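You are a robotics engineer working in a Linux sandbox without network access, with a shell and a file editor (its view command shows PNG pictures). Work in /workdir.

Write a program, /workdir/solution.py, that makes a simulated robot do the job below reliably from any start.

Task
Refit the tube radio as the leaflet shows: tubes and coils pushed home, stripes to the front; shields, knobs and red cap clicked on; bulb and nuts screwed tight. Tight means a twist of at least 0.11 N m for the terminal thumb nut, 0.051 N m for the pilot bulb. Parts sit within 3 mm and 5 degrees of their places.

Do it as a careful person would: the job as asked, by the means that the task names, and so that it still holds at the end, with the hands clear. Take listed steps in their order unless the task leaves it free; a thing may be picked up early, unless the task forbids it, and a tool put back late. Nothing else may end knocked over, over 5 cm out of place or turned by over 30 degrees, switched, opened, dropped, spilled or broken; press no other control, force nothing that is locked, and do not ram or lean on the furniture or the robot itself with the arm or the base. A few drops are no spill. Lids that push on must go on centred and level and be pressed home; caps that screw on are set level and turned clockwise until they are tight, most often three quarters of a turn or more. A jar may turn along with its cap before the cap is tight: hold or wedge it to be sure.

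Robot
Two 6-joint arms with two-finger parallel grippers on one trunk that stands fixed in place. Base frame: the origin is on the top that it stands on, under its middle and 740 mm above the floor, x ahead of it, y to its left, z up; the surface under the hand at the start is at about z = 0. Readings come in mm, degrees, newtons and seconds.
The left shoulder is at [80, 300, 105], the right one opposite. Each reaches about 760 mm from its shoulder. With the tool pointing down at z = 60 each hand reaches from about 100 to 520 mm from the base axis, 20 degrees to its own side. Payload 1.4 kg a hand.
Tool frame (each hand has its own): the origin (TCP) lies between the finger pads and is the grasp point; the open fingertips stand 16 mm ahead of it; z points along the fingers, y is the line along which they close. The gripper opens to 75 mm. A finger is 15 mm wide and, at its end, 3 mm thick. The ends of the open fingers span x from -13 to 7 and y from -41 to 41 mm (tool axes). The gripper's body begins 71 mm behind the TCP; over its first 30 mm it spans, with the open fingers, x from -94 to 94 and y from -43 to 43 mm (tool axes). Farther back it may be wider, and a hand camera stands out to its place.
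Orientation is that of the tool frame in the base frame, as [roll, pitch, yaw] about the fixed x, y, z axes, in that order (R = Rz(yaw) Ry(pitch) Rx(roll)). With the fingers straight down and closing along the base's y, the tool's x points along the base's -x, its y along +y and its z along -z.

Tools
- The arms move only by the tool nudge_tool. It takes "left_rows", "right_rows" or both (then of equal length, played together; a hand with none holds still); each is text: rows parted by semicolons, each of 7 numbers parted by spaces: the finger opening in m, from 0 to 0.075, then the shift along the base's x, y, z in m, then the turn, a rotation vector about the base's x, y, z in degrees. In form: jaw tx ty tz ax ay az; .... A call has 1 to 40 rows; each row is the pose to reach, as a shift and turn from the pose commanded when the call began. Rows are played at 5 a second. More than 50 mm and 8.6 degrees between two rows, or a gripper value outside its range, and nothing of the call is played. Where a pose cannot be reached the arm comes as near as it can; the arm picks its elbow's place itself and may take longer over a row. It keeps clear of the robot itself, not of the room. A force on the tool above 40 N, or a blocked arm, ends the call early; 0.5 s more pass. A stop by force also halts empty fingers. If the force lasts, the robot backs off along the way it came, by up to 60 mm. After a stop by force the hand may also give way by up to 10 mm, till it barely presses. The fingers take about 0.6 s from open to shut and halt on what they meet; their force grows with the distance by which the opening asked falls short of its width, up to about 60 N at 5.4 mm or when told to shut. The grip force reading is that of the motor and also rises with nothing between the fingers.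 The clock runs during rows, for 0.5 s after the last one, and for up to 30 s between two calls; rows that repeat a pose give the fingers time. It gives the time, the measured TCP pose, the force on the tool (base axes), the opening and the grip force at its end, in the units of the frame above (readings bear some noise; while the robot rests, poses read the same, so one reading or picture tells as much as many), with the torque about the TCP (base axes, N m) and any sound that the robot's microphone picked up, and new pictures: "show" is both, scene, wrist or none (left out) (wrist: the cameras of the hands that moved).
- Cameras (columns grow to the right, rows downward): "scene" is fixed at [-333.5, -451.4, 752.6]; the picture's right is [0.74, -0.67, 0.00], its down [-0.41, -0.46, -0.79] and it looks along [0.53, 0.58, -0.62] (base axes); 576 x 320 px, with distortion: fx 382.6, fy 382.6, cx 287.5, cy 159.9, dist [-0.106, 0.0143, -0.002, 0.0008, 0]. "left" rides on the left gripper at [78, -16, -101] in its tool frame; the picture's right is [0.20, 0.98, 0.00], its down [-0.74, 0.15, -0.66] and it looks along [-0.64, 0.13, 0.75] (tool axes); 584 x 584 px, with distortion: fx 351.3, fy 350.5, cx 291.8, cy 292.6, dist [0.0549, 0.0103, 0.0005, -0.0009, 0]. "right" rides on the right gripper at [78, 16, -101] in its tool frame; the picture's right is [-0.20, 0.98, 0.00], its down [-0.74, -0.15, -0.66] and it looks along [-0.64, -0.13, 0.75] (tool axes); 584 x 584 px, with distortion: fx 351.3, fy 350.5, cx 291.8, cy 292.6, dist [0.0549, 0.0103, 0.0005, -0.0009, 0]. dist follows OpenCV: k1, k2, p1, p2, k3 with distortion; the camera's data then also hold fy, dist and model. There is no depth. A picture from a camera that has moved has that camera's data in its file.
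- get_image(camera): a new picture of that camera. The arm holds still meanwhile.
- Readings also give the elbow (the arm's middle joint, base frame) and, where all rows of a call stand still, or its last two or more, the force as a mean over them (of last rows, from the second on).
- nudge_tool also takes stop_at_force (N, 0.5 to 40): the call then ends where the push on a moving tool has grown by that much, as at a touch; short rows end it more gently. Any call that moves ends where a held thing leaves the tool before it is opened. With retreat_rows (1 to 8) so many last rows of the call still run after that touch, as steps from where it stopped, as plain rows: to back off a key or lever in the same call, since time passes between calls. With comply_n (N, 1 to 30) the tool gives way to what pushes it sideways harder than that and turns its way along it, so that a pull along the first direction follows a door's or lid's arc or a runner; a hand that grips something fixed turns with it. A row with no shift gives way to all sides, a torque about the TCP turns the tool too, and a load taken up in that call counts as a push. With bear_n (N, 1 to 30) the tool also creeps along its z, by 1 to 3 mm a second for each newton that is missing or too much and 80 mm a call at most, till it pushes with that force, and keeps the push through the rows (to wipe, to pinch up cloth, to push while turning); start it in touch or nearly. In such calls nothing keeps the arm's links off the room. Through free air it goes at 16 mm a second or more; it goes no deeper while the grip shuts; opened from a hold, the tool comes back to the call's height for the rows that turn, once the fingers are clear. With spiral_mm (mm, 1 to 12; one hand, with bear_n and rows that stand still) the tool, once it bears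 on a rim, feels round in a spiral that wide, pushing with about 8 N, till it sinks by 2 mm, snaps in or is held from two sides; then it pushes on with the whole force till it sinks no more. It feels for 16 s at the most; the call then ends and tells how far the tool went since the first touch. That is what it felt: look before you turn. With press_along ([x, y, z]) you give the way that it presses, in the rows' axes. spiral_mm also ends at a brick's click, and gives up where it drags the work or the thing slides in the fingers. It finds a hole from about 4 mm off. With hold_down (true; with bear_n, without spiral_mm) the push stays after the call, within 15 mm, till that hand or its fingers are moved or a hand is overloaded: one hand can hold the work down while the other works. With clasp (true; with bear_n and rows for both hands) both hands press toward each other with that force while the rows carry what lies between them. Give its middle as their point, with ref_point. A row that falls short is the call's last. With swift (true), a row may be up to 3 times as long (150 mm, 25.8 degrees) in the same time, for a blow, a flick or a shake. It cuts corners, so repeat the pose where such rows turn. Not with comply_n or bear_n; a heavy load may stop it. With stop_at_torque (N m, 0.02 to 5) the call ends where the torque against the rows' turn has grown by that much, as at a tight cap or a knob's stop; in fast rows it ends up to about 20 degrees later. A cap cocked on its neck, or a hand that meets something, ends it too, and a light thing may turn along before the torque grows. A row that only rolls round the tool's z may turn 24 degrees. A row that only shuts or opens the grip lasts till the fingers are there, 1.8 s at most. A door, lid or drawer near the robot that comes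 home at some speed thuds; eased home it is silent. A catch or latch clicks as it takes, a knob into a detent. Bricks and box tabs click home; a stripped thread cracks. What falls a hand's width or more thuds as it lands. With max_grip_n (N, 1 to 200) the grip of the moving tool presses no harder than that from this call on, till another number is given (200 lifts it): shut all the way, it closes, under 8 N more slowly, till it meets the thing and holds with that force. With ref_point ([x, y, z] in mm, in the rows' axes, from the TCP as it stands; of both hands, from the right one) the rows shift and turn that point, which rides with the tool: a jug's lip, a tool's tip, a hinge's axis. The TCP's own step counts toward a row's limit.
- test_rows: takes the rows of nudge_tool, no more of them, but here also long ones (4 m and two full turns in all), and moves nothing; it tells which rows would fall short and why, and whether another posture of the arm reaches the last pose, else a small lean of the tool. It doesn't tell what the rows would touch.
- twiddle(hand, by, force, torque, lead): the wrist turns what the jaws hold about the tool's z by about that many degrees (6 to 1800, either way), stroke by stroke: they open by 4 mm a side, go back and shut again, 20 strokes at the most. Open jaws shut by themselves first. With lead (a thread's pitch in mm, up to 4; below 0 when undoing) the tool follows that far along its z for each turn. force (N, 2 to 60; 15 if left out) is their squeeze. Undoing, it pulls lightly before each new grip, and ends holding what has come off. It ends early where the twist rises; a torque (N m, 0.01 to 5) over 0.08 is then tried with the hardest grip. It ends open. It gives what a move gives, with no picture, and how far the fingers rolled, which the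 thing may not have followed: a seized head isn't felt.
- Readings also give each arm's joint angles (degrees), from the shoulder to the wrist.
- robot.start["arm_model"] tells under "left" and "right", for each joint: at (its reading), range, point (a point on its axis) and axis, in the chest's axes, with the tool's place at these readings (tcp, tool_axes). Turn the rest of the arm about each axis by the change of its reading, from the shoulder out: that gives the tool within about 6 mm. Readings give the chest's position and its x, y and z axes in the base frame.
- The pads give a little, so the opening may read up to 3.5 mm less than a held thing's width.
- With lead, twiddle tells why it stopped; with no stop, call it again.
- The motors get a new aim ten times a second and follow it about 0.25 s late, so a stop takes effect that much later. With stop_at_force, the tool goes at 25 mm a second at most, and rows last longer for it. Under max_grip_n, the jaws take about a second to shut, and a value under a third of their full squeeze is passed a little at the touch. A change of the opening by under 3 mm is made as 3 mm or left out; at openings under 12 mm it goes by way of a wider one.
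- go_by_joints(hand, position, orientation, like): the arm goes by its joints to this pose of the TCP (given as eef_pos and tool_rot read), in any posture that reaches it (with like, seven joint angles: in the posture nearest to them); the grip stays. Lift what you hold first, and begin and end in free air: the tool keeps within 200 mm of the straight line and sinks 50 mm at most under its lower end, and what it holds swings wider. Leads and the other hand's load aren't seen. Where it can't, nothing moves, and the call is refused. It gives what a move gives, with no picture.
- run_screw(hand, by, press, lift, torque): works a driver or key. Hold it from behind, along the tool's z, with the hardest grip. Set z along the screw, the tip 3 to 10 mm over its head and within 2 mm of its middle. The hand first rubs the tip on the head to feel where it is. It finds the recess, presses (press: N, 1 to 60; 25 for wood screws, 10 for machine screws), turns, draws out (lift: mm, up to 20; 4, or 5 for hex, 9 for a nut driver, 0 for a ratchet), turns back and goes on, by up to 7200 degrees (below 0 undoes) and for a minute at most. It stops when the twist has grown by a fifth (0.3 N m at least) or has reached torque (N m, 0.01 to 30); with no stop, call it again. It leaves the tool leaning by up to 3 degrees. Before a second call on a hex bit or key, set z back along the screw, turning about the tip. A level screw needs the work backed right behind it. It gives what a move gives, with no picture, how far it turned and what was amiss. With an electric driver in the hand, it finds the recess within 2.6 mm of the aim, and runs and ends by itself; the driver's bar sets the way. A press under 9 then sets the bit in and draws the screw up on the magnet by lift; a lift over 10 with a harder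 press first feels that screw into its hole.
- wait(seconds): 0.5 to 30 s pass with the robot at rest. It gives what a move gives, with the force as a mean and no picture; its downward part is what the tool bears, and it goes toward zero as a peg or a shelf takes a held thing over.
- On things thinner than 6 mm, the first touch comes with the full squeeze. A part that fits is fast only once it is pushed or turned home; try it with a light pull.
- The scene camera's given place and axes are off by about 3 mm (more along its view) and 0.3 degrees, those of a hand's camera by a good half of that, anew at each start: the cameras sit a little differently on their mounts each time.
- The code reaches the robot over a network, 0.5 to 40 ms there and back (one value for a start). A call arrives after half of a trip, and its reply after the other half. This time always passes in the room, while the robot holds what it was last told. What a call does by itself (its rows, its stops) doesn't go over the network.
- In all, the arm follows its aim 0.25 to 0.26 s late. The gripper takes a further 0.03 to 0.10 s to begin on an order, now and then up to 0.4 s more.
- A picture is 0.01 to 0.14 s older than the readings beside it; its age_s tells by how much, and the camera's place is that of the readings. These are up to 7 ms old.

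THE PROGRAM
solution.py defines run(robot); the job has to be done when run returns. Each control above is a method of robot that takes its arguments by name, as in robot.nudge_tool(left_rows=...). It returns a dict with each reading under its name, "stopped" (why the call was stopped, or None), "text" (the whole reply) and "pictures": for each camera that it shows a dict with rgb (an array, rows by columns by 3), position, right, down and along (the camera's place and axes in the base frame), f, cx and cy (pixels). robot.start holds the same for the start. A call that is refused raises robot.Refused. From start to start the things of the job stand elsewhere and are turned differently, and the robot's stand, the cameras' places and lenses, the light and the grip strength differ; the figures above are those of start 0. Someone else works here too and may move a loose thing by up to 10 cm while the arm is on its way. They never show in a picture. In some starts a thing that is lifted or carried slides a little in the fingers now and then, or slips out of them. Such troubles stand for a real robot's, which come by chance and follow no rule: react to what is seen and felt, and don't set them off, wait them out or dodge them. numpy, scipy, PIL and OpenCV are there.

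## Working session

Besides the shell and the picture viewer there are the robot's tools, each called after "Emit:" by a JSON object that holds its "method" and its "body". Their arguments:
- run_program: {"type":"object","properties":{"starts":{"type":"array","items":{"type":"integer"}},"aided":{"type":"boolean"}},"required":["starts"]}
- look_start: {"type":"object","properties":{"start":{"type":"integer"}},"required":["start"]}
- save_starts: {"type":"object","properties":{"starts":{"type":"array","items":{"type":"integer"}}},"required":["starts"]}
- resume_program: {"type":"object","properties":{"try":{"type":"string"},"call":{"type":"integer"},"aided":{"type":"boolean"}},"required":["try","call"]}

Start 0 reads:
clock: 0.0
left_eef_pos: [396.1, 296.8, 114.3]
left_tool_rot: [-179.8, -1.6, -180.0]
left_ft_force: [0.2, -0.9, 0.0]
left_ft_torque: [0.01, 0.01, 0.0]
left_width: 75.0
left_grip_force: 0.2
left_joint angles: [0.4, 25.8, 0.0, 75.6, 80.2, 89.8, 0.4]
left_elbow: [194.9, 299.1, 343.0]
right_eef_pos: [397.0, -297.1, 121.4]
right_tool_rot: [179.9, -1.9, 179.9]
right_ft_force: [0.7, -0.6, 0.7]
right_ft_torque: [-0.01, 0.01, 0.01]
right_width: 75.0
right_grip_force: 0.1
right_joint angles: [0.4, 26.4, 0.0, 73.1, 82.4, 89.8, 0.4]
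right_elbow: [197.1, -299.1, 340.8]
chest position: [0.1, 0.1, 104.9]
chest axes: [[1.0, 0.0, 0.0], [0.0, 1.0, 0.0], [0.0, 0.0, 1.0]]
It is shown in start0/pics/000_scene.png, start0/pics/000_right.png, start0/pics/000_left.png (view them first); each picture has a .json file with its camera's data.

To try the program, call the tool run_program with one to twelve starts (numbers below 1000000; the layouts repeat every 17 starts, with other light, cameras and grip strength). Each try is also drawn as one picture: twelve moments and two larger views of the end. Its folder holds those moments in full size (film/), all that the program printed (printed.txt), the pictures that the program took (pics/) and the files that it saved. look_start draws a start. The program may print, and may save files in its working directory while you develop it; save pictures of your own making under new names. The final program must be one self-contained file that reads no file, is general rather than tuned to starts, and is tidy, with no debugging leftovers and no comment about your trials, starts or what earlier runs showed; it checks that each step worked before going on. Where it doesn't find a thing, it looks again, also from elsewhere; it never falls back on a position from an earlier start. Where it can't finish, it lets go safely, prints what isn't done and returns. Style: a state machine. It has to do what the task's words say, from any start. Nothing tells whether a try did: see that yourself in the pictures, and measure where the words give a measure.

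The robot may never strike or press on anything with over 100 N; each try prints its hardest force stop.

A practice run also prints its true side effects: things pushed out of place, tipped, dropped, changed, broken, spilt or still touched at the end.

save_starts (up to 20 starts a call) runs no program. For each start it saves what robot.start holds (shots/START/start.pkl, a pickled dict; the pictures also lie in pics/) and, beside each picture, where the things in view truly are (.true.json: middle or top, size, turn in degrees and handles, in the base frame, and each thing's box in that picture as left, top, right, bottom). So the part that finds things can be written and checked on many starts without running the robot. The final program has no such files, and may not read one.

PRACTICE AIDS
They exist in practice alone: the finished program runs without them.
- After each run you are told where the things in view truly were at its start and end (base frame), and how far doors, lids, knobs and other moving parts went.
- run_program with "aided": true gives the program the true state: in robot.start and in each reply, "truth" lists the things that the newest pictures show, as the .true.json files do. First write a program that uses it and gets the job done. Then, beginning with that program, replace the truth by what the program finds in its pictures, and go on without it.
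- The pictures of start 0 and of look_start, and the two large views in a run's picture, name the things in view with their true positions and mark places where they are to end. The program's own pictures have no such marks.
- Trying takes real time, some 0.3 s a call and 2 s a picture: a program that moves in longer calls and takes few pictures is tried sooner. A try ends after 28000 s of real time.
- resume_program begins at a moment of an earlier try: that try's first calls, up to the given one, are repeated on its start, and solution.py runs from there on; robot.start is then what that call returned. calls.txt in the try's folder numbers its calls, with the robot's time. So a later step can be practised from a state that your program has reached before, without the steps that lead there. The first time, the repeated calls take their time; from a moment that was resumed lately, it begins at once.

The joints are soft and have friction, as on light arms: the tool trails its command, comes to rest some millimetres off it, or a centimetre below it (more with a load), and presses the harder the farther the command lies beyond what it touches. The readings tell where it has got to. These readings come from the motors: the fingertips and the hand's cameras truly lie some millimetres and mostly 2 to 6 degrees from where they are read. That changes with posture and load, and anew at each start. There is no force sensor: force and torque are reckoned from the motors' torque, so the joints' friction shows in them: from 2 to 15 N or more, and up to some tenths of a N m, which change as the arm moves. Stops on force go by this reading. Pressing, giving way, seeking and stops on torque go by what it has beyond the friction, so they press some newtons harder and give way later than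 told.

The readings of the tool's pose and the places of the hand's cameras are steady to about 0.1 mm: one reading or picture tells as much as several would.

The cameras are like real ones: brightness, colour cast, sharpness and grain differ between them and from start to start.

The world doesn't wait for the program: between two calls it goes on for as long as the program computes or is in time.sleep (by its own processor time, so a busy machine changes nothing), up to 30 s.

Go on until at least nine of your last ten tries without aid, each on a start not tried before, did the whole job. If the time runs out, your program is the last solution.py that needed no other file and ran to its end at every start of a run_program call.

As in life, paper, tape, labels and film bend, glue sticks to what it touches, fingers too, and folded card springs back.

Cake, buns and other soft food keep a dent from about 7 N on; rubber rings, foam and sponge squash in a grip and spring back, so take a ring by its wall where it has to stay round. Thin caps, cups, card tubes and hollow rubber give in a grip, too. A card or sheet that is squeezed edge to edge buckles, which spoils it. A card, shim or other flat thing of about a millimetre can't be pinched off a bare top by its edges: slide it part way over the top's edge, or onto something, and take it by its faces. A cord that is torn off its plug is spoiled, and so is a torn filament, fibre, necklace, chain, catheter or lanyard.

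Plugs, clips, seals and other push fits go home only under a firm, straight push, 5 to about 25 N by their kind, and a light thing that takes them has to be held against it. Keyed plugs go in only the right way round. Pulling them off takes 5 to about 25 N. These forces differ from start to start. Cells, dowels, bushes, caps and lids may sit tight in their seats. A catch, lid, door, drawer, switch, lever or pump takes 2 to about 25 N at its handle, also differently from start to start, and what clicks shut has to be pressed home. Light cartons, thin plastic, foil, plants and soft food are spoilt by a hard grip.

```bash
cd /workdir; ls -laR . | head -60; cat start0/pics/*.json; nproc; free -g; python3 -V; python3 -c "import cv2,scipy,numpy;print(cv2.__version__,scipy.__version__,numpy.__version__)"; pip list 2>/dev/null
```

```text
.:
total 16
drwxr-xr-x  4 agent agent 4096 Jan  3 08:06 .
drwxr-xr-x 22 root  root  4096 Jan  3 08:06 ..
drwxr-xr-x  2 agent agent 4096 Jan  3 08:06 pics
drwxr-xr-x  3 agent agent 4096 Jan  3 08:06 start0

./pics:
total 8
drwxr-xr-x 2 agent agent 4096 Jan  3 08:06 .
drwxr-xr-x 4 agent agent 4096 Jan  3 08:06 ..

./start0:
total 12
drwxr-xr-x 3 agent agent 4096 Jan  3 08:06 .
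drwxr-xr-x 4 agent agent 4096 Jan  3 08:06 ..
drwxr-xr-x 2 agent agent 4096 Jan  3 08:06 pics

./start0/pics:
total 1160
drwxr-xr-x 2 agent agent   4096 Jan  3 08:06 .
drwxr-xr-x 3 agent agent   4096 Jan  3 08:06 ..
-rw-r--r-- 1 agent agent    272 Jan  1  1970 000_left.json
-rw-r--r-- 1 agent agent 440661 Jan  1  1970 000_left.png
-rw-r--r-- 1 agent agent    274 Jan  1  1970 000_right.json
-rw-r--r-- 1 agent agent 441902 Jan  1  1970 000_right.png
-rw-r--r-- 1 agent agent    274 Jan  1  1970 000_scene.json
-rw-r--r-- 1 agent agent 281669 Jan  1  1970 000_scene.png
{"position": [320.9, 280.8, 217.1], "right": [-0.202, 0.9794, 0.0015], "down": [0.7568, 0.1551, 0.6349], "along": [0.6216, 0.1294, -0.7726], "f": 351.3, "cx": 291.8, "cy": 292.6, "fy": 350.5, "dist": [0.0549, 0.0103, 0.0005, -0.0009, 0], "model": "radial", "age_s": 0.032}{"position": [322.0, -280.2, 224.7], "right": [0.2047, 0.9789, -0.005], "down": [0.7591, -0.1555, 0.6321], "along": [0.618, -0.1332, -0.7748], "f": 351.3, "cx": 291.8, "cy": 292.6, "fy": 350.5, "dist": [0.0549, 0.0103, 0.0005, -0.0009, 0], "model": "radial", "age_s": 0.029}{"position": [-333.5, -451.4, 752.6], "right": [0.7408, -0.6717, 0.0], "down": [-0.4138, -0.4564, -0.7877], "along": [0.5291, 0.5835, -0.6161], "f": 382.6, "cx": 287.5, "cy": 159.9, "fy": 382.6, "dist": [-0.106, 0.0143, -0.002, 0.0008, 0], "model": "radial", "age_s": 0.028}2
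               total        used        free      shared  buff/cache   available
Mem:               3           0           3           0           0           3
Swap:              0           0           0
Python 3.13.15
4.12.0 1.16.1 2.3.5
```

View /workdir/start0/pics/000_scene.png

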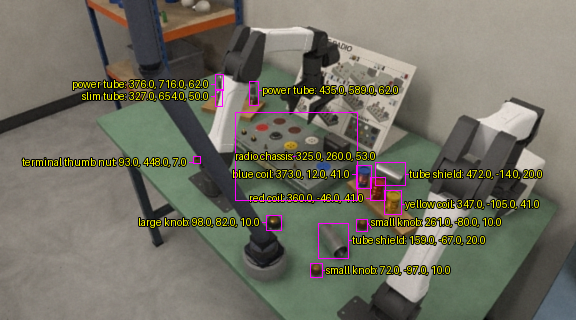

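View /workdir/start0/pics/000_right.png

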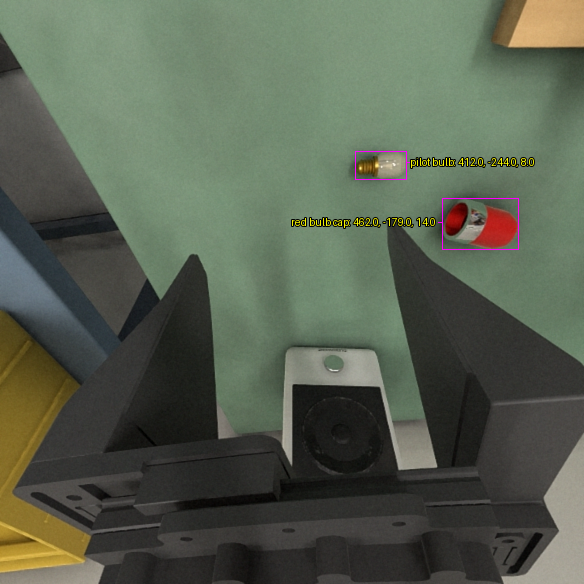

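View /workdir/start0/pics/000_left.png

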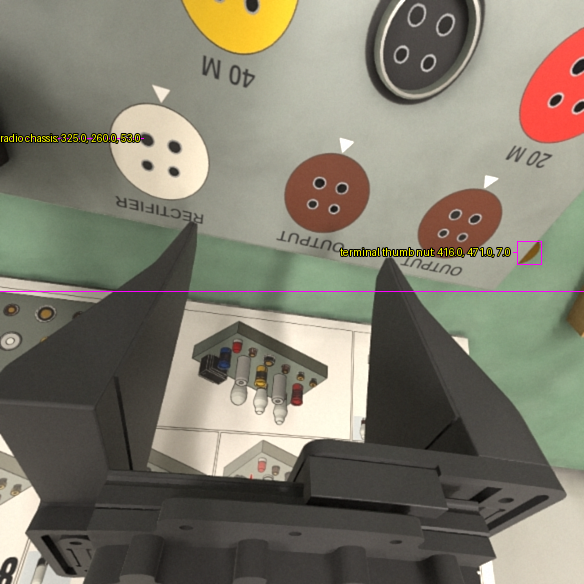

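Emit:
{"method": "save_starts", "body": {"starts": [0,1,2,3,4,5,6,7,8,9,10,11,12,13,14,15,16]}}

```text
shots/0: start.pkl, pics/000_scene.true.json, pics/000_right.true.json, pics/000_left.true.json
shots/1: start.pkl, pics/000_scene.true.json, pics/000_right.true.json, pics/000_left.true.json
shots/2: start.pkl, pics/000_scene.true.json, pics/000_right.true.json, pics/000_left.true.json
shots/3: start.pkl, pics/000_scene.true.json, pics/000_right.true.json, pics/000_left.true.json
shots/4: start.pkl, pics/000_scene.true.json, pics/000_right.true.json, pics/000_left.true.json
shots/5: start.pkl, pics/000_scene.true.json, pics/000_right.true.json, pics/000_left.true.json
shots/6: start.pkl, pics/000_scene.true.json, pics/000_right.true.json, pics/000_left.true.json
shots/7: start.pkl, pics/000_scene.true.json, pics/000_right.true.json, pics/000_left.true.json
shots/8: start.pkl, pics/000_scene.true.json, pics/000_right.true.json, pics/000_left.true.json
shots/9: start.pkl, pics/000_scene.true.json, pics/000_right.true.json, pics/000_left.true.json
shots/10: start.pkl, pics/000_scene.true.json, pics/000_right.true.json, pics/000_left.true.json
shots/11: start.pkl, pics/000_scene.true.json, pics/000_right.true.json, pics/000_left.true.json
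shots/12: start.pkl, pics/000_scene.true.json, pics/000_right.true.json, pics/000_left.true.json
shots/13: start.pkl, pics/000_scene.true.json, pics/000_right.true.json, pics/000_left.true.json
shots/14: start.pkl, pics/000_scene.true.json, pics/000_right.true.json, pics/000_left.true.json
shots/15: start.pkl, pics/000_scene.true.json, pics/000_right.true.json, pics/000_left.true.json
shots/16: start.pkl, pics/000_scene.true.json, pics/000_right.true.json, pics/000_left.true.json
```

Emit:
{"method": "look_start", "body": {"start": 1}}

```text
clock: 0.0
left_eef_pos: [246.8, 485.9, 103.9]
left_tool_rot: [-179.7, -0.6, 179.8]
left_ft_force: [0.1, -0.2, -0.4]
left_ft_torque: [-0.01, -0.03, -0.01]
left_width: 75.0
left_grip_force: 0.0
left_joint angles: [-38.7, 6.0, 0.0, 103.2, 71.4, 90.1, -39.0]
left_elbow: [97.0, 329.8, 368.0]
right_eef_pos: [397.2, -297.0, 119.2]
right_tool_rot: [179.8, -1.9, 179.9]
right_ft_force: [-0.8, -0.2, 0.4]
right_ft_torque: [0.0, -0.01, -0.04]
right_width: 75.0
right_grip_force: 0.1
right_joint angles: [0.4, 26.4, 0.0, 73.6, 81.9, 89.8, 0.5]
right_elbow: [196.9, -299.2, 342.0]
chest position: [0.1, -0.0, 105.0]
chest axes: [[1.0, 0.0, 0.0], [0.0, 1.0, 0.0], [0.0, 0.0, 1.0]]
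pictures: runs/002_start1/pics/000_scene.png, runs/002_start1/pics/000_right.png, runs/002_start1/pics/000_left.png
```

```bash
cd /workdir; ls -R shots/0 runs; cat shots/0/pics/*.true.json; python3 -c "
import pickle
d=pickle.load(open('shots/0/start.pkl','rb'))
for k,v in d.items():
    if k=='pictures':
        for c,p in v.items(): print(c,{a:(b if a!='rgb' else b.shape) for a,b in p.items()})
    else: print(k,repr(v))
"
```

```text
runs:
002_start1

runs/002_start1:
pics

runs/002_start1/pics:
000_left.json
000_left.png
000_right.json
000_right.png
000_scene.json
000_scene.png

shots/0:
pics
start.pkl

shots/0/pics:
000_left.json
000_left.png
000_left.true.json
000_right.json
000_right.png
000_right.true.json
000_scene.json
000_scene.png
000_scene.true.json
{"time_s": 0.0, "things": [{"name": "terminal thumb nut", "centre": [93.0, 448.0, 7.0], "size": [22.0, 22.0, 14.0], "yaw": -171.0, "tilt": 0, "foot_top_z": [0.0, 14.0]}, {"name": "terminal thumb nut", "centre": [416.0, 471.0, 7.0], "size": [22.0, 22.0, 14.0], "yaw": -54.0, "tilt": 0, "foot_top_z": [0.0, 14.0], "box": [517, 241, 541, 264]}, {"name": "pilot bulb", "centre": [412.0, -244.0, 8.0], "size": [15.0, 15.0, 30.0], "yaw": -96.0, "tilt": 90, "foot_top_z": [0.0, 15.0]}, {"name": "red bulb cap", "centre": [462.0, -179.0, 14.0], "size": [27.0, 27.0, 39.0], "yaw": -116.0, "tilt": 90, "foot_top_z": [0.0, 27.0]}, {"name": "small knob", "centre": [72.0, -97.0, 10.0], "size": [25.0, 25.0, 20.0], "yaw": -164.0, "tilt": 0, "foot_top_z": [0.0, 20.0]}, {"name": "large knob", "centre": [98.0, 82.0, 10.0], "size": [37.0, 37.0, 20.0], "yaw": 169.0, "tilt": 0, "foot_top_z": [0.0, 20.0]}, {"name": "small knob", "centre": [261.0, -80.0, 10.0], "size": [25.0, 25.0, 20.0], "yaw": 44.0, "tilt": 0, "foot_top_z": [0.0, 20.0]},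 {"name": "red coil", "centre": [360.0, -46.0, 41.0], "size": [36.0, 36.0, 70.0], "yaw": -102.0, "tilt": 0, "foot_top_z": [6.0, 76.0]}, {"name": "yellow coil", "centre": [347.0, -105.0, 41.0], "size": [36.0, 36.0, 70.0], "yaw": -102.0, "tilt": 0, "foot_top_z": [6.0, 76.0]}, {"name": "blue coil", "centre": [373.0, 12.0, 41.0], "size": [36.0, 36.0, 70.0], "yaw": -102.0, "tilt": 0, "foot_top_z": [6.0, 76.0]}, {"name": "slim tube", "centre": [327.0, 654.0, 50.0], "size": [28.0, 28.0, 88.0], "yaw": -65.0, "tilt": 0, "foot_top_z": [6.0, 94.0]}, {"name": "tube shield", "centre": [472.0, -14.0, 20.0], "size": [40.0, 40.0, 82.0], "yaw": 95.0, "tilt": 90, "foot_top_z": [0.0, 40.0]}, {"name": "tube shield", "centre": [159.0, -67.0, 20.0], "size": [40.0, 40.0, 82.0], "yaw": -108.0, "tilt": 90, "foot_top_z": [0.0, 40.0]}, {"name": "power tube", "centre": [376.0, 716.0, 62.0], "size": [41.0, 40.0, 111.0], "yaw": -65.0, "tilt": 0, "foot_top_z": [6.0, 117.0]}, {"name": "power tube", "centre": [435.0, 589.0, 62.0], "size": [41.0, 40.0, 111.0], "yaw": -65.0, "tilt": 0, "foot_top_z": [6.0, 117.0]}, {"name": "radio chassis", "centre": [325.0, 260.0, 53.0], "size": [360.0, 210.0, 106.0], "yaw": -90.0, "tilt": 0, "foot_top_z": [0.0, 106.0], "box": [-18, -16, 600, 291]}]}{"time_s": 0.0, "things": [{"name": "terminal thumb nut", "centre": [93.0, 448.0, 7.0], "size": [22.0, 22.0, 14.0], "yaw": -171.0, "tilt": 0, "foot_top_z": [0.0, 14.0]}, {"name": "terminal thumb nut", "centre": [416.0, 471.0, 7.0], "size": [22.0, 22.0, 14.0], "yaw": -54.0, "tilt": 0, "foot_top_z": [0.0, 14.0]}, {"name": "pilot bulb", "centre": [412.0, -244.0, 8.0], "size": [15.0, 15.0, 30.0], "yaw": -96.0, "tilt": 90, "foot_top_z": [0.0, 15.0], "box": [355, 151, 406, 179]}, {"name": "red bulb cap", "centre": [462.0, -179.0, 14.0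], "size": [27.0, 27.0, 39.0], "yaw": -116.0, "tilt": 90, "foot_top_z": [0.0, 27.0], "box": [442, 198, 518, 249]}, {"name": "small knob", "centre": [72.0, -97.0, 10.0], "size": [25.0, 25.0, 20.0], "yaw": -164.0, "tilt": 0, "foot_top_z": [0.0, 20.0]}, {"name": "large knob", "centre": [98.0, 82.0, 10.0], "size": [37.0, 37.0, 20.0], "yaw": 169.0, "tilt": 0, "foot_top_z": [0.0, 20.0]}, {"name": "small knob", "centre": [261.0, -80.0, 10.0], "size": [25.0, 25.0, 20.0], "yaw": 44.0, "tilt": 0, "foot_top_z": [0.0, 20.0]}, {"name": "red coil", "centre": [360.0, -46.0, 41.0], "size": [36.0, 36.0, 70.0], "yaw": -102.0, "tilt": 0, "foot_top_z": [6.0, 76.0]}, {"name": "yellow coil", "centre": [347.0, -105.0, 41.0], "size": [36.0, 36.0, 70.0], "yaw": -102.0, "tilt": 0, "foot_top_z": [6.0, 76.0]}, {"name": "blue coil", "centre": [373.0, 12.0, 41.0], "size": [36.0, 36.0, 70.0], "yaw": -102.0, "tilt": 0, "foot_top_z": [6.0, 76.0]}, {"name": "slim tube", "centre": [327.0, 654.0, 50.0], "size": [28.0, 28.0, 88.0], "yaw": -65.0, "tilt": 0, "foot_top_z": [6.0, 94.0]}, {"name": "tube shield", "centre": [472.0, -14.0, 20.0], "size": [40.0, 40.0, 82.0], "yaw": 95.0, "tilt": 90, "foot_top_z": [0.0, 40.0]}, {"name": "tube shield", "centre": [159.0, -67.0, 20.0], "size": [40.0, 40.0, 82.0], "yaw": -108.0, "tilt": 90, "foot_top_z": [0.0, 40.0]}, {"name": "power tube", "centre": [376.0, 716.0, 62.0], "size": [41.0, 40.0, 111.0], "yaw": -65.0, "tilt": 0, "foot_top_z": [6.0, 117.0]}, {"name": "power tube", "centre": [435.0, 589.0, 62.0], "size": [41.0, 40.0, 111.0], "yaw": -65.0, "tilt": 0, "foot_top_z": [6.0, 117.0]}, {"name": "radio chassis", "centre": [325.0, 260.0, 53.0], "size": [360.0, 210.0, 106.0], "yaw": -90.0, "tilt": 0, "foot_top_z": [0.0, 106.0]}]}{"time_s": 0.0, "things": [{"name": "terminal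 thumb nut", "centre": [93.0, 448.0, 7.0], "size": [22.0, 22.0, 14.0], "yaw": -171.0, "tilt": 0, "foot_top_z": [0.0, 14.0], "box": [193, 156, 200, 163]}, {"name": "terminal thumb nut", "centre": [416.0, 471.0, 7.0], "size": [22.0, 22.0, 14.0], "yaw": -54.0, "tilt": 0, "foot_top_z": [0.0, 14.0]}, {"name": "pilot bulb", "centre": [412.0, -244.0, 8.0], "size": [15.0, 15.0, 30.0], "yaw": -96.0, "tilt": 90, "foot_top_z": [0.0, 15.0]}, {"name": "red bulb cap", "centre": [462.0, -179.0, 14.0], "size": [27.0, 27.0, 39.0], "yaw": -116.0, "tilt": 90, "foot_top_z": [0.0, 27.0]}, {"name": "small knob", "centre": [72.0, -97.0, 10.0], "size": [25.0, 25.0, 20.0], "yaw": -164.0, "tilt": 0, "foot_top_z": [0.0, 20.0], "box": [310, 263, 322, 277]}, {"name": "large knob", "centre": [98.0, 82.0, 10.0], "size": [37.0, 37.0, 20.0], "yaw": 169.0, "tilt": 0, "foot_top_z": [0.0, 20.0], "box": [266, 215, 281, 230]}, {"name": "small knob", "centre": [261.0, -80.0, 10.0], "size": [25.0, 25.0, 20.0], "yaw": 44.0, "tilt": 0, "foot_top_z": [0.0, 20.0], "box": [356, 219, 367, 231]}, {"name": "red coil", "centre": [360.0, -46.0, 41.0], "size": [36.0, 36.0, 70.0], "yaw": -102.0, "tilt": 0, "foot_top_z": [6.0, 76.0], "box": [370, 177, 385, 200]}, {"name": "yellow coil", "centre": [347.0, -105.0, 41.0], "size": [36.0, 36.0, 70.0], "yaw": -102.0, "tilt": 0, "foot_top_z": [6.0, 76.0], "box": [384, 190, 401, 214]}, {"name": "blue coil", "centre": [373.0, 12.0, 41.0], "size": [36.0, 36.0, 70.0], "yaw": -102.0, "tilt": 0, "foot_top_z": [6.0, 76.0], "box": [356, 165, 371, 188]}, {"name": "slim tube", "centre": [327.0, 654.0, 50.0], "size": [28.0, 28.0, 88.0], "yaw": -65.0, "tilt": 0, "foot_top_z": [6.0, 94.0], "box": [215, 89, 222, 106]}, {"name": "tube shield", "centre": [472.0, -14.0, 20.0], "size": [40.0, 40.0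, 82.0], "yaw": 95.0, "tilt": 90, "foot_top_z": [0.0, 40.0], "box": [375, 162, 405, 185]}, {"name": "tube shield", "centre": [159.0, -67.0, 20.0], "size": [40.0, 40.0, 82.0], "yaw": -108.0, "tilt": 90, "foot_top_z": [0.0, 40.0], "box": [318, 223, 348, 258]}, {"name": "power tube", "centre": [376.0, 716.0, 62.0], "size": [41.0, 40.0, 111.0], "yaw": -65.0, "tilt": 0, "foot_top_z": [6.0, 117.0], "box": [215, 74, 223, 90]}, {"name": "power tube", "centre": [435.0, 589.0, 62.0], "size": [41.0, 40.0, 111.0], "yaw": -65.0, "tilt": 0, "foot_top_z": [6.0, 117.0], "box": [249, 81, 258, 105]}, {"name": "radio chassis", "centre": [325.0, 260.0, 53.0], "size": [360.0, 210.0, 106.0], "yaw": -90.0, "tilt": 0, "foot_top_z": [0.0, 106.0], "box": [235, 112, 357, 200]}]}stopped None
text 'clock: 0.0\nleft_eef_pos: [396.1, 296.8, 114.3]\nleft_tool_rot: [-179.8, -1.6, -180.0]\nleft_ft_force: [0.2, -0.9, 0.0]\nleft_ft_torque: [0.01, 0.01, 0.0]\nleft_width: 75.0\nleft_grip_force: 0.2\nleft_joint angles: [0.4, 25.8, 0.0, 75.6, 80.2, 89.8, 0.4]\nleft_elbow: [194.9, 299.1, 343.0]\nright_eef_pos: [397.0, -297.1, 121.4]\nright_tool_rot: [179.9, -1.9, 179.9]\nright_ft_force: [0.7, -0.6, 0.7]\nright_ft_torque: [-0.01, 0.01, 0.01]\nright_width: 75.0\nright_grip_force: 0.1\nright_joint angles: [0.4, 26.4, 0.0, 73.1, 82.4, 89.8, 0.4]\nright_elbow: [197.1, -299.1, 340.8]\nchest position: [0.1, 0.1, 104.9]\nchest axes: [[1.0, 0.0, 0.0], [0.0, 1.0, 0.0], [0.0, 0.0, 1.0]]'
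clock 0.0
left_eef_pos [396.1, 296.8, 114.3]
left_tool_rot [-179.8, -1.6, -180.0]
left_ft_force [0.2, -0.9, 0.0]
left_ft_torque [0.01, 0.01, 0.0]
left_width 75.0
left_grip_force 0.2
left_joint angles [0.4, 25.8, 0.0, 75.6, 80.2, 89.8, 0.4]
left_elbow [194.9, 299.1, 343.0]
right_eef_pos [397.0, -297.1, 121.4]
right_tool_rot [179.9, -1.9, 179.9]
right_ft_force [0.7, -0.6, 0.7]
right_ft_torque [-0.01, 0.01, 0.01]
right_width 75.0
right_grip_force 0.1
right_joint angles [0.4, 26.4, 0.0, 73.1, 82.4, 89.8, 0.4]
right_elbow [197.1, -299.1, 340.8]
chest position [0.1, 0.1, 104.9]
chest axes [[1.0, 0.0, 0.0], [0.0, 1.0, 0.0], [0.0, 0.0, 1.0]]
scene {'position': array([-333.5, -451.4,  752.6]), 'right': array([ 0.7408, -0.6717,  0.    ]), 'down': array([-0.4138, -0.4564, -0.7877]), 'along': array([ 0.5291,  0.5835, -0.6161]), 'f': 382.6, 'cx': 287.5, 'cy': 159.9, 'fy': 382.6, 'dist': array([-0.106 ,  0.0143, -0.002 ,  0.0008,  0.    ]), 'model': 'radial', 'age_s': 0.028, 'rgb': (320, 576, 3)}
right {'position': array([ 322. , -280.2,  224.7]), 'right': array([ 0.2047,  0.9789, -0.005 ]), 'down': array([ 0.7591, -0.1555,  0.6321]), 'along': array([ 0.618 , -0.1332, -0.7748]), 'f': 351.3, 'cx': 291.8, 'cy': 292.6, 'fy': 350.5, 'dist': array([ 0.0549,  0.0103,  0.0005, -0.0009,  0.    ]), 'model': 'radial', 'age_s': 0.029, 'rgb': (584, 584, 3)}
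left {'position': array([320.9, 280.8, 217.1]), 'right': array([-0.202 ,  0.9794,  0.0015]), 'down': array([0.7568, 0.1551, 0.6349]), 'along': array([ 0.6216,  0.1294, -0.7726]), 'f': 351.3, 'cx': 291.8, 'cy': 292.6, 'fy': 350.5, 'dist': array([ 0.0549,  0.0103,  0.0005, -0.0009,  0.    ]), 'model': 'radial', 'age_s': 0.032, 'rgb': (584, 584, 3)}
arm_model {'left': {'at': [0.38, 25.79, 0.0, 75.61, 80.24, 89.8, 0.37], 'range': [[-148.0, 173.0], [-88.0, 118.0], [0.0, 0.0], [2.0, 175.0], [-88.0, 88.0], [2.0, 178.0], [-118.0, 118.0]], 'point': [[60.0, 300.0, -40.9], [80.0, 299.8, 0.0], [80.0, 299.8, 0.0], [194.8, 299.1, 237.7], [446.9, 297.4, 248.2], [484.2, 297.2, 173.1], [443.7, 297.4, 138.9]], 'axis': [[0.0, 0.0, -1.0], [0.0066, 1.0, 0.0], [0.0, 0.0, 0.0], [0.0066, 1.0, 0.0], [0.0066, 1.0, 0.0], [0.9996, -0.0066, -0.0285], [0.0285, 0.0034, 0.9996]], 'slides': [False, False, False, False, False, False, False], 'tcp': [396.0, 296.9, 9.2], 'tool_axes': [[-0.9996, 0.0, 0.0285], [-0.0001, 1.0, -0.0034], [-0.0285, -0.0034, -0.9996]]}, 'right': {'at': [0.36, 26.41, 0.0, 73.13, 82.37, 89.85, 0.43], 'range': [[-148.0, 173.0], [-88.0, 118.0], [0.0, 0.0], [2.0, 175.0], [-88.0, 88.0], [2.0, 178.0], [-118.0, 118.0]], 'point': [[60.0, -300.0, -40.9], [80.0, -299.8, 0.0], [80.0, -299.8, 0.0], [197.4, -299.1, 236.5], [449.0, -297.5, 255.1], [486.0, -297.3, 179.8], [445.3, -297.5, 145.8]], 'axis': [[0.0, 0.0, 1.0], [-0.0064, 1.0, 0.0], [0.0, 0.0, 0.0], [-0.0064, 1.0, 0.0], [-0.0064, 1.0, 0.0], [-0.9994, -0.0064, 0.0333], [-0.0333, 0.0024, -0.9994]], 'slides': [False, False, False, False, False, False, False], 'tcp': [397.0, -297.1, 16.4], 'tool_axes': [[-0.9994, 0.0011, 0.0333], [0.0012, 1.0, 0.0024], [-0.0333, 0.0024, -0.9994]]}}
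```

View /workdir/runs/002_start1/pics/000_scene.png

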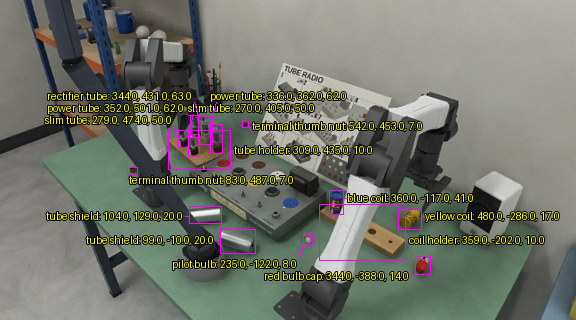

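```bash
cd /workdir; python3 -c "
import json,pickle
for s in range(17):
    d=pickle.load(open(f'shots/{s}/start.pkl','rb'))
    print('==',s,d['left_eef_pos'],d['right_eef_pos'],d['pictures']['scene']['position'],d['pictures']['scene']['f'],d['pictures']['left']['f'],d['pictures']['left']['rgb'].shape,d['pictures']['scene']['rgb'].shape)
    t=json.load(open(f'shots/{s}/pics/000_scene.true.json'))['things']
    for x in sorted(t,key=lambda x:x['name']): print('   ',x['name'],[int(v) for v in x['centre']],x['yaw'],x['tilt'], [int(v) for v in x['size']] if s<2 or 'holder' in x['name'] else '',{k:v for k,v in x.items() if k not in('name','centre','size','yaw','tilt','foot_top_z','box')} or '')
"
python3 -c "
import pickle,numpy as np,cv2
ims=[pickle.load(open(f'/workdir/shots/{s}/start.pkl','rb'))['pictures']['scene']['rgb'] for s in range(17)]
ims.append(ims[0]*0)
for k in range(2):
  m=np.vstack([np.hstack(ims[k*9+i*3:k*9+i*3+3]) for i in range(3)])
  cv2.imwrite(f'/workdir/pics/all{k}.png',m[...,::-1])
"
```

```text
== 0 [396.1, 296.8, 114.3] [397.0, -297.1, 121.4] [-333.5 -451.4  752.6] 382.6 351.3 (584, 584, 3) (320, 576, 3)
    blue coil [373, 12, 41] -102.0 0 [36, 36, 70] 
    large knob [98, 82, 10] 169.0 0 [37, 37, 20] 
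    pilot bulb [412, -244, 8] -96.0 90 [15, 15, 30] 
    power tube [376, 716, 62] -65.0 0 [41, 40, 111] 
    power tube [435, 589, 62] -65.0 0 [41, 40, 111] 
    radio chassis [325, 260, 53] -90.0 0 [360, 210, 106] 
    red bulb cap [462, -179, 14] -116.0 90 [27, 27, 39] 
    red coil [360, -46, 41] -102.0 0 [36, 36, 70] 
    slim tube [327, 654, 50] -65.0 0 [28, 28, 88] 
    small knob [72, -97, 10] -164.0 0 [25, 25, 20] 
    small knob [261, -80, 10] 44.0 0 [25, 25, 20] 
    terminal thumb nut [93, 448, 7] -171.0 0 [22, 22, 14] 
    terminal thumb nut [416, 471, 7] -54.0 0 [22, 22, 14] 
    tube shield [472, -14, 20] 95.0 90 [40, 40, 82] 
    tube shield [159, -67, 20] -108.0 90 [40, 40, 82] 
    yellow coil [347, -105, 41] -102.0 0 [36, 36, 70] 
== 1 [246.8, 485.9, 103.9] [397.2, -297.0, 119.2] [-342.1 -584.1  731.5] 397.9 351.3 (584, 584, 3) (320, 576, 3)
    blue coil [360, -117, 41] -91.0 0 [36, 36, 70] 
    coil holder [359, -202, 10] -91.0 0 [230, 64, 20] 
    pilot bulb [235, -122, 8] 73.0 90 [15, 15, 30] 
    power tube [352, 501, 62] -97.0 0 [41, 40, 111] 
    power tube [336, 362, 62] -97.0 0 [41, 40, 111] 
    rectifier tube [344, 431, 63] -97.0 0 [47, 46, 114] 
    red bulb cap [344, -388, 14] 7.0 90 [27, 27, 39] 
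    red coil [359, -177, 41] -91.0 0 [36, 36, 70] 
    slim tube [279, 474, 50] -97.0 0 [28, 28, 88] 
    slim tube [270, 405, 50] -97.0 0 [28, 28, 88] 
    terminal thumb nut [542, 453, 7] 67.0 0 [22, 22, 14] 
    terminal thumb nut [83, 487, 7] -76.0 0 [22, 22, 14] 
    tube holder [309, 435, 10] -97.0 0 [210, 130, 20] 
    tube shield [99, -10, 20] 110.0 90 [40, 40, 82] 
    tube shield [104, 129, 20] -37.0 90 [40, 40, 82] 
    yellow coil [480, -286, 17] -89.0 89 [36, 36, 70] 
== 2 [397.9, 297.7, 113.7] [397.4, -297.3, 120.8] [-296.5 -443.8  857.3] 384.7 351.3 (584, 584, 3) (320, 576, 3)
    blue coil [415, -90, 41] -90.0 0  
    coil holder [415, -175, 10] -90.0 0 [230, 64, 20] 
    large knob [165, 292, 10] 95.0 0  
    pilot bulb [238, -128, 8] 66.0 90  
    power tube [290, 565, 62] -79.0 0  
    power tube [317, 428, 62] -79.0 0  
    rectifier tube [304, 496, 63] -79.0 0  
    red coil [415, -150, 41] -90.0 0  
    slim tube [228, 517, 50] -79.0 0  
    small knob [486, -13, 10] -76.0 0  
    small knob [450, -372, 10] -17.0 0  
    terminal thumb nut [477, 236, 7] 56.0 0  
    terminal thumb nut [389, 397, 7] 157.0 0  
    tube shield [303, -204, 20] -55.0 90  
    tube shield [331, -97, 20] 133.0 90  
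    yellow coil [492, -253, 17] -90.0 89  
== 3 [397.7, 296.8, 113.9] [397.6, -297.3, 120.7] [-170.1  578.   946.8] 354.3 351.3 (584, 584, 3) (320, 576, 3)
    blue coil [383, -267, 41] -93.0 0  
    large knob [268, -431, 10] -162.0 0  
    power tube [459, 344, 62] -88.0 0  
    power tube [465, 204, 62] -88.0 0  
    rectifier tube [462, 274, 63] -88.0 0  
    red bulb cap [125, -34, 14] 8.0 90  
    red coil [380, -327, 41] -93.0 0  
    slim tube [390, 306, 50] -88.0 0  
    slim tube [393, 236, 50] -88.0 0  
    small knob [257, -518, 10] 48.0 0  
    small knob [272, -275, 10] 0.0 0  
    terminal thumb nut [386, 469, 7] -74.0 0  
    terminal thumb nut [223, 423, 7] -162.0 0  
    tube shield [529, -436, 20] -133.0 90  
    tube shield [162, -195, 20] 95.0 90  
    yellow coil [376, -387, 41] -93.0 0  
== 4 [395.9, 297.3, 139.8] [186.9, -628.3, 120.1] [ -69.4 -339.8 1186.2] 376.9 351.3 (584, 584, 3) (320, 576, 3)
    blue coil [378, -310, 41] -90.0 0  
    large knob [476, -171, 10] 106.0 0  
    power tube [397, 336, 62] -120.0 0  
    power tube [326, 215, 62] -120.0 0  
    rectifier tube [362, 276, 63] -120.0 0  
    red bulb cap [421, -600, 14] -2.0 90  
    red coil [378, -370, 41] -90.0 0  
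    slim tube [319, 341, 50] -120.0 0  
    slim tube [284, 281, 50] -120.0 0  
    small knob [296, -460, 10] 44.0 0  
    small knob [479, -533, 10] -151.0 0  
    terminal thumb nut [31, 127, 7] 20.0 0  
    terminal thumb nut [476, 214, 7] -30.0 0  
    tube shield [481, -282, 20] 96.0 90  
    tube shield [189, -363, 20] 41.0 90  
    yellow coil [377, -430, 41] -90.0 0  
== 5 [397.7, 296.7, 113.5] [397.9, -297.5, 120.0] [-231.2  938.1  697.7] 397.9 351.3 (584, 584, 3) (320, 576, 3)
    blue coil [421, 18, 41] -75.0 0  
    large knob [114, -108, 10] 9.0 0  
    leaflet [619, 280, 133] -90.0 0  
    power tube [341, 667, 62] -58.0 0  
    power tube [414, 548, 62] -58.0 0  
    radio chassis [325, 260, 53] -90.0 0  
    rectifier tube [377, 608, 63] -58.0 0  
    red bulb cap [155, -35, 14] -33.0 90  
    slim tube [299, 601, 50] -58.0 0  
    slim tube [336, 541, 50] -58.0 0  
    small knob [420, -255, 10] -84.0 0  
    small knob [254, -236, 10] -92.0 0  
    terminal thumb nut [469, 424, 7] -109.0 0  
    terminal thumb nut [460, 318, 7] 124.0 0  
    tube shield [485, 185, 20] -85.0 90  
    tube shield [284, -130, 20] 83.0 90  
== 6 [397.5, 296.6, 116.4] [159.8, -541.0, 129.2] [-116.3  236.4 1052.4] 337.6 351.3 (584, 584, 3) (320, 576, 3)
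    blue coil [415, -490, 41] -90.0 0  
    large knob [65, -484, 10] -91.0 0  
    power tube [405, 173, 62] -84.0 0  
    power tube [420, 33, 62] -84.0 0  
    rectifier tube [413, 103, 63] -84.0 0  
    red bulb cap [313, -588, 14] 89.0 90  
    red coil [415, -550, 41] -90.0 0  
    slim tube [339, 130, 50] -84.0 0  
    slim tube [347, 61, 50] -84.0 0  
    small knob [262, -463, 10] -3.0 0  
    small knob [596, -543, 10] -163.0 0  
    terminal thumb nut [125, -2, 7] 57.0 0  
    terminal thumb nut [105, -86, 7] -3.0 0  
    tube shield [149, -736, 20] 153.0 90  
    tube shield [373, -789, 20] 68.0 90  
    yellow coil [415, -610, 41] -90.0 0  
== 7 [399.2, 296.8, 116.4] [179.5, -532.7, 120.0] [-186.5  463.6  855.6] 321.9 351.3 (584, 584, 3) (320, 576, 3)
    blue coil [479, -291, 41] -103.0 0  
    large knob [171, -376, 10] 62.0 0  
    pilot bulb [346, -472, 8] -62.0 90  
    power tube [373, 346, 62] -91.0 0  
    power tube [371, 206, 62] -91.0 0  
    rectifier tube [372, 276, 63] -91.0 0  
    red bulb cap [475, -138, 14] 12.0 90  
    red coil [465, -349, 41] -103.0 0  
    slim tube [302, 311, 50] -91.0 0  
    small knob [290, -473, 10] -33.0 0  
    small knob [315, -557, 10] 170.0 0  
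    terminal thumb nut [228, 301, 7] 7.0 0  
    terminal thumb nut [147, 119, 7] -71.0 0  
    tube shield [168, -503, 20] 128.0 90  
    tube shield [144, -123, 20] 79.0 90  
    yellow coil [452, -408, 41] -103.0 0  
== 8 [250.8, 485.2, 111.6] [398.1, -296.5, 120.1] [-249.9 -434.4  926.8] 362.2 351.3 (584, 584, 3) (320, 576, 3)
    blue coil [307, -102, 41] -74.0 0  
    large knob [293, -412, 10] -77.0 0  
    pilot bulb [228, -333, 8] 147.0 90  
    power tube [383, 541, 62] -95.0 0  
    power tube [370, 402, 62] -95.0 0  
    red bulb cap [229, -175, 14] -43.0 90  
    red coil [324, -160, 41] -74.0 0  
    slim tube [310, 513, 50] -95.0 0  
    slim tube [304, 443, 50] -95.0 0  
    small knob [426, -227, 10] 178.0 0  
    small knob [498, -224, 10] 19.0 0  
    terminal thumb nut [478, 248, 7] 165.0 0  
    terminal thumb nut [515, 435, 7] -120.0 0  
    tube shield [121, -133, 20] 17.0 90  
    tube shield [475, -102, 20] 86.0 90  
    yellow coil [340, -217, 41] -74.0 0  
== 9 [398.7, 296.8, 116.7] [397.8, -297.4, 119.0] [-101.7 1505.1  519.6] 397.9 351.3 (584, 584, 3) (320, 576, 3)
    blue coil [404, 5, 41] -89.0 0  
    large knob [267, -135, 10] 57.0 0  
    power tube [305, 679, 62] -81.0 0  
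    power tube [327, 541, 62] -81.0 0  
    radio chassis [325, 260, 53] -90.0 0  
    rectifier tube [316, 610, 63] -81.0 0  
    red coil [404, -55, 41] -89.0 0  
    slim tube [241, 634, 50] -81.0 0  
    slim tube [252, 565, 50] -81.0 0  
    small knob [494, -1, 10] 72.0 0  
    small knob [228, -52, 10] 35.0 0  
    terminal thumb nut [478, 251, 7] -2.0 0  
    terminal thumb nut [97, 452, 7] 172.0 0  
    tube shield [143, 35, 20] -28.0 90  
    tube shield [379, -269, 20] 30.0 90  
    yellow coil [405, -115, 41] -89.0 0  
== 10 [397.9, 297.0, 114.3] [398.2, -297.3, 120.5] [-278.2 -465.5  868.3] 397.6 351.3 (584, 584, 3) (320, 576, 3)
    blue coil [405, -127, 41] -89.0 0  
    coil holder [407, -212, 10] -89.0 0 [230, 64, 20] 
    large knob [126, -219, 10] -19.0 0  
    pilot bulb [266, -410, 8] -108.0 90  
    power tube [392, 446, 62] -56.0 0  
    radio chassis [325, 110, 53] -90.0 0  
    rectifier tube [353, 504, 63] -56.0 0  
    red bulb cap [283, -293, 14] -145.0 90  
    red coil [406, -187, 41] -89.0 0  
    slim tube [315, 436, 50] -56.0 0  
    small knob [475, -70, 10] 108.0 0  
    terminal thumb nut [474, 351, 7] 115.0 0  
    terminal thumb nut [128, 181, 7] -151.0 0  
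    tube shield [135, -26, 20] -125.0 90  
    tube shield [286, -204, 20] 5.0 90  
    yellow coil [408, -247, 41] -89.0 0  
== 11 [395.2, 299.2, 118.4] [85.2, -642.1, 125.0] [-280.8  179.1 1048.4] 361.7 351.3 (584, 584, 3) (320, 576, 3)
    blue coil [375, -472, 41] -86.0 0  
    large knob [415, -769, 10] -86.0 0  
    pilot bulb [299, -654, 8] -120.0 90  
    power tube [452, 137, 62] -115.0 0  
    power tube [393, 10, 62] -115.0 0  
    rectifier tube [422, 74, 63] -115.0 0  
    red bulb cap [140, -606, 14] -83.0 90  
    red coil [379, -532, 41] -86.0 0  
    slim tube [374, 135, 50] -115.0 0  
    slim tube [344, 72, 50] -115.0 0  
    small knob [160, -764, 10] 129.0 0  
    terminal thumb nut [133, -47, 7] 123.0 0  
    terminal thumb nut [89, -154, 7] -24.0 0  
    tube shield [484, -675, 20] -110.0 90  
    tube shield [157, -512, 20] -103.0 90  
    yellow coil [383, -592, 41] -86.0 0  
== 12 [398.5, 296.9, 114.5] [397.0, -296.6, 122.7] [-429.5 1217.5  646.3] 397.9 351.3 (584, 584, 3) (320, 576, 3)
    large knob [168, -105, 10] 84.0 0  
    pilot bulb [365, -319, 8] -27.0 90  
    power tube [232, 652, 62] -61.0 0  
    power tube [301, 530, 62] -61.0 0  
    radio chassis [325, 210, 53] -90.0 0  
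    rectifier tube [267, 591, 63] -61.0 0  
    red coil [411, -132, 41] -88.0 0  
    slim tube [189, 587, 50] -61.0 0  
    slim tube [223, 526, 50] -61.0 0  
    small knob [127, 12, 10] -129.0 0  
    small knob [324, -171, 10] 23.0 0  
    terminal thumb nut [488, 247, 7] -123.0 0  
    terminal thumb nut [558, 480, 7] 75.0 0  
    tube shield [504, -165, 20] 2.0 90  
    tube shield [532, -56, 20] -43.0 90  
    yellow coil [412, -192, 41] -88.0 0  
== 13 [397.5, 297.0, 123.7] [397.4, -296.6, 105.7] [-127.   472.   964.8] 361.2 351.3 (584, 584, 3) (320, 576, 3)
    blue coil [415, -290, 41] -90.0 0  
    coil holder [415, -375, 10] -90.0 0 [230, 64, 20] 
    large knob [510, -406, 10] -66.0 0  
    power tube [311, 332, 62] -94.0 0  
    rectifier tube [305, 262, 63] -94.0 0  
    red bulb cap [317, -318, 14] -21.0 90  
    red coil [414, -350, 41] -90.0 0  
    slim tube [238, 303, 50] -94.0 0  
    small knob [474, -537, 10] -86.0 0  
    small knob [503, -338, 10] -10.0 0  
    terminal thumb nut [137, 182, 7] 81.0 0  
    terminal thumb nut [435, 192, 7] 45.0 0  
    tube holder [270, 265, 10] -94.0 0 [210, 130, 20] 
    tube shield [116, -123, 20] 104.0 90  
    tube shield [223, -294, 20] -30.0 90  
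    yellow coil [415, -410, 41] -90.0 0  
== 14 [397.4, 297.2, 108.0] [397.5, -297.0, 117.8] [-155.2  185.9 1186.1] 376.9 351.3 (584, 584, 3) (320, 576, 3)
    blue coil [358, -88, 17] 85.0 89  
    large knob [471, -276, 10] 127.0 0  
    pilot bulb [124, -202, 8] -69.0 90  
    power tube [323, 501, 62] -81.0 0  
    power tube [345, 363, 62] -81.0 0  
    red bulb cap [232, -142, 14] 83.0 90  
    red coil [365, -200, 41] -90.0 0  
    slim tube [259, 455, 50] -81.0 0  
    slim tube [270, 386, 50] -81.0 0  
    small knob [173, -165, 10] 8.0 0  
    small knob [277, -201, 10] -76.0 0  
    terminal thumb nut [102, 166, 7] 92.0 0  
    terminal thumb nut [249, 615, 7] 79.0 0  
    tube shield [255, -309, 20] -168.0 90  
    tube shield [383, -390, 20] -95.0 90  
    yellow coil [365, -260, 41] -90.0 0  
== 15 [211.8, 618.9, 112.4] [397.8, -297.0, 120.5] [ -89.8  177.7 1193.9] 397.9 351.3 (584, 584, 3) (320, 576, 3)
    blue coil [415, -40, 41] -90.0 0  
    large knob [268, -130, 10] -152.0 0  
    pilot bulb [196, 47, 8] -169.0 90  
    power tube [448, 605, 62] -87.0 0  
    power tube [454, 465, 62] -87.0 0  
    red bulb cap [623, -126, 14] -18.0 90  
    red coil [415, -100, 41] -90.0 0  
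    slim tube [379, 567, 50] -87.0 0  
    slim tube [383, 497, 50] -87.0 0  
    small knob [276, -55, 10] -170.0 0  
    small knob [129, 45, 10] -42.0 0  
    terminal thumb nut [529, 705, 7] -143.0 0  
    terminal thumb nut [244, 552, 7] 165.0 0  
    tube shield [115, -71, 20] 129.0 90  
    tube shield [271, -244, 20] 67.0 90  
    yellow coil [409, -297, 17] 83.0 89  
== 16 [397.2, 296.5, 130.0] [398.7, -296.4, 128.2] [-313.5  885.  1228.2] 397.9 351.3 (584, 584, 3) (320, 576, 3)
    blue coil [373, -2, 41] -82.0 0  
    large knob [189, -211, 10] 136.0 0  
    pilot bulb [514, -173, 8] 23.0 90  
    power tube [348, 683, 62] -83.0 0  
    power tube [364, 544, 62] -83.0 0  
    rectifier tube [356, 613, 63] -83.0 0  
    red bulb cap [481, 213, 14] 18.0 90  
    red coil [381, -62, 41] -82.0 0  
    slim tube [282, 640, 50] -83.0 0  
    slim tube [291, 570, 50] -83.0 0  
    small knob [175, 74, 10] 83.0 0  
    terminal thumb nut [491, 299, 7] -99.0 0  
    terminal thumb nut [112, 403, 7] 120.0 0  
    tube shield [69, 120, 20] 158.0 90  
    tube shield [229, 15, 20] 172.0 90  
    yellow coil [389, -121, 41] -82.0 0  
```

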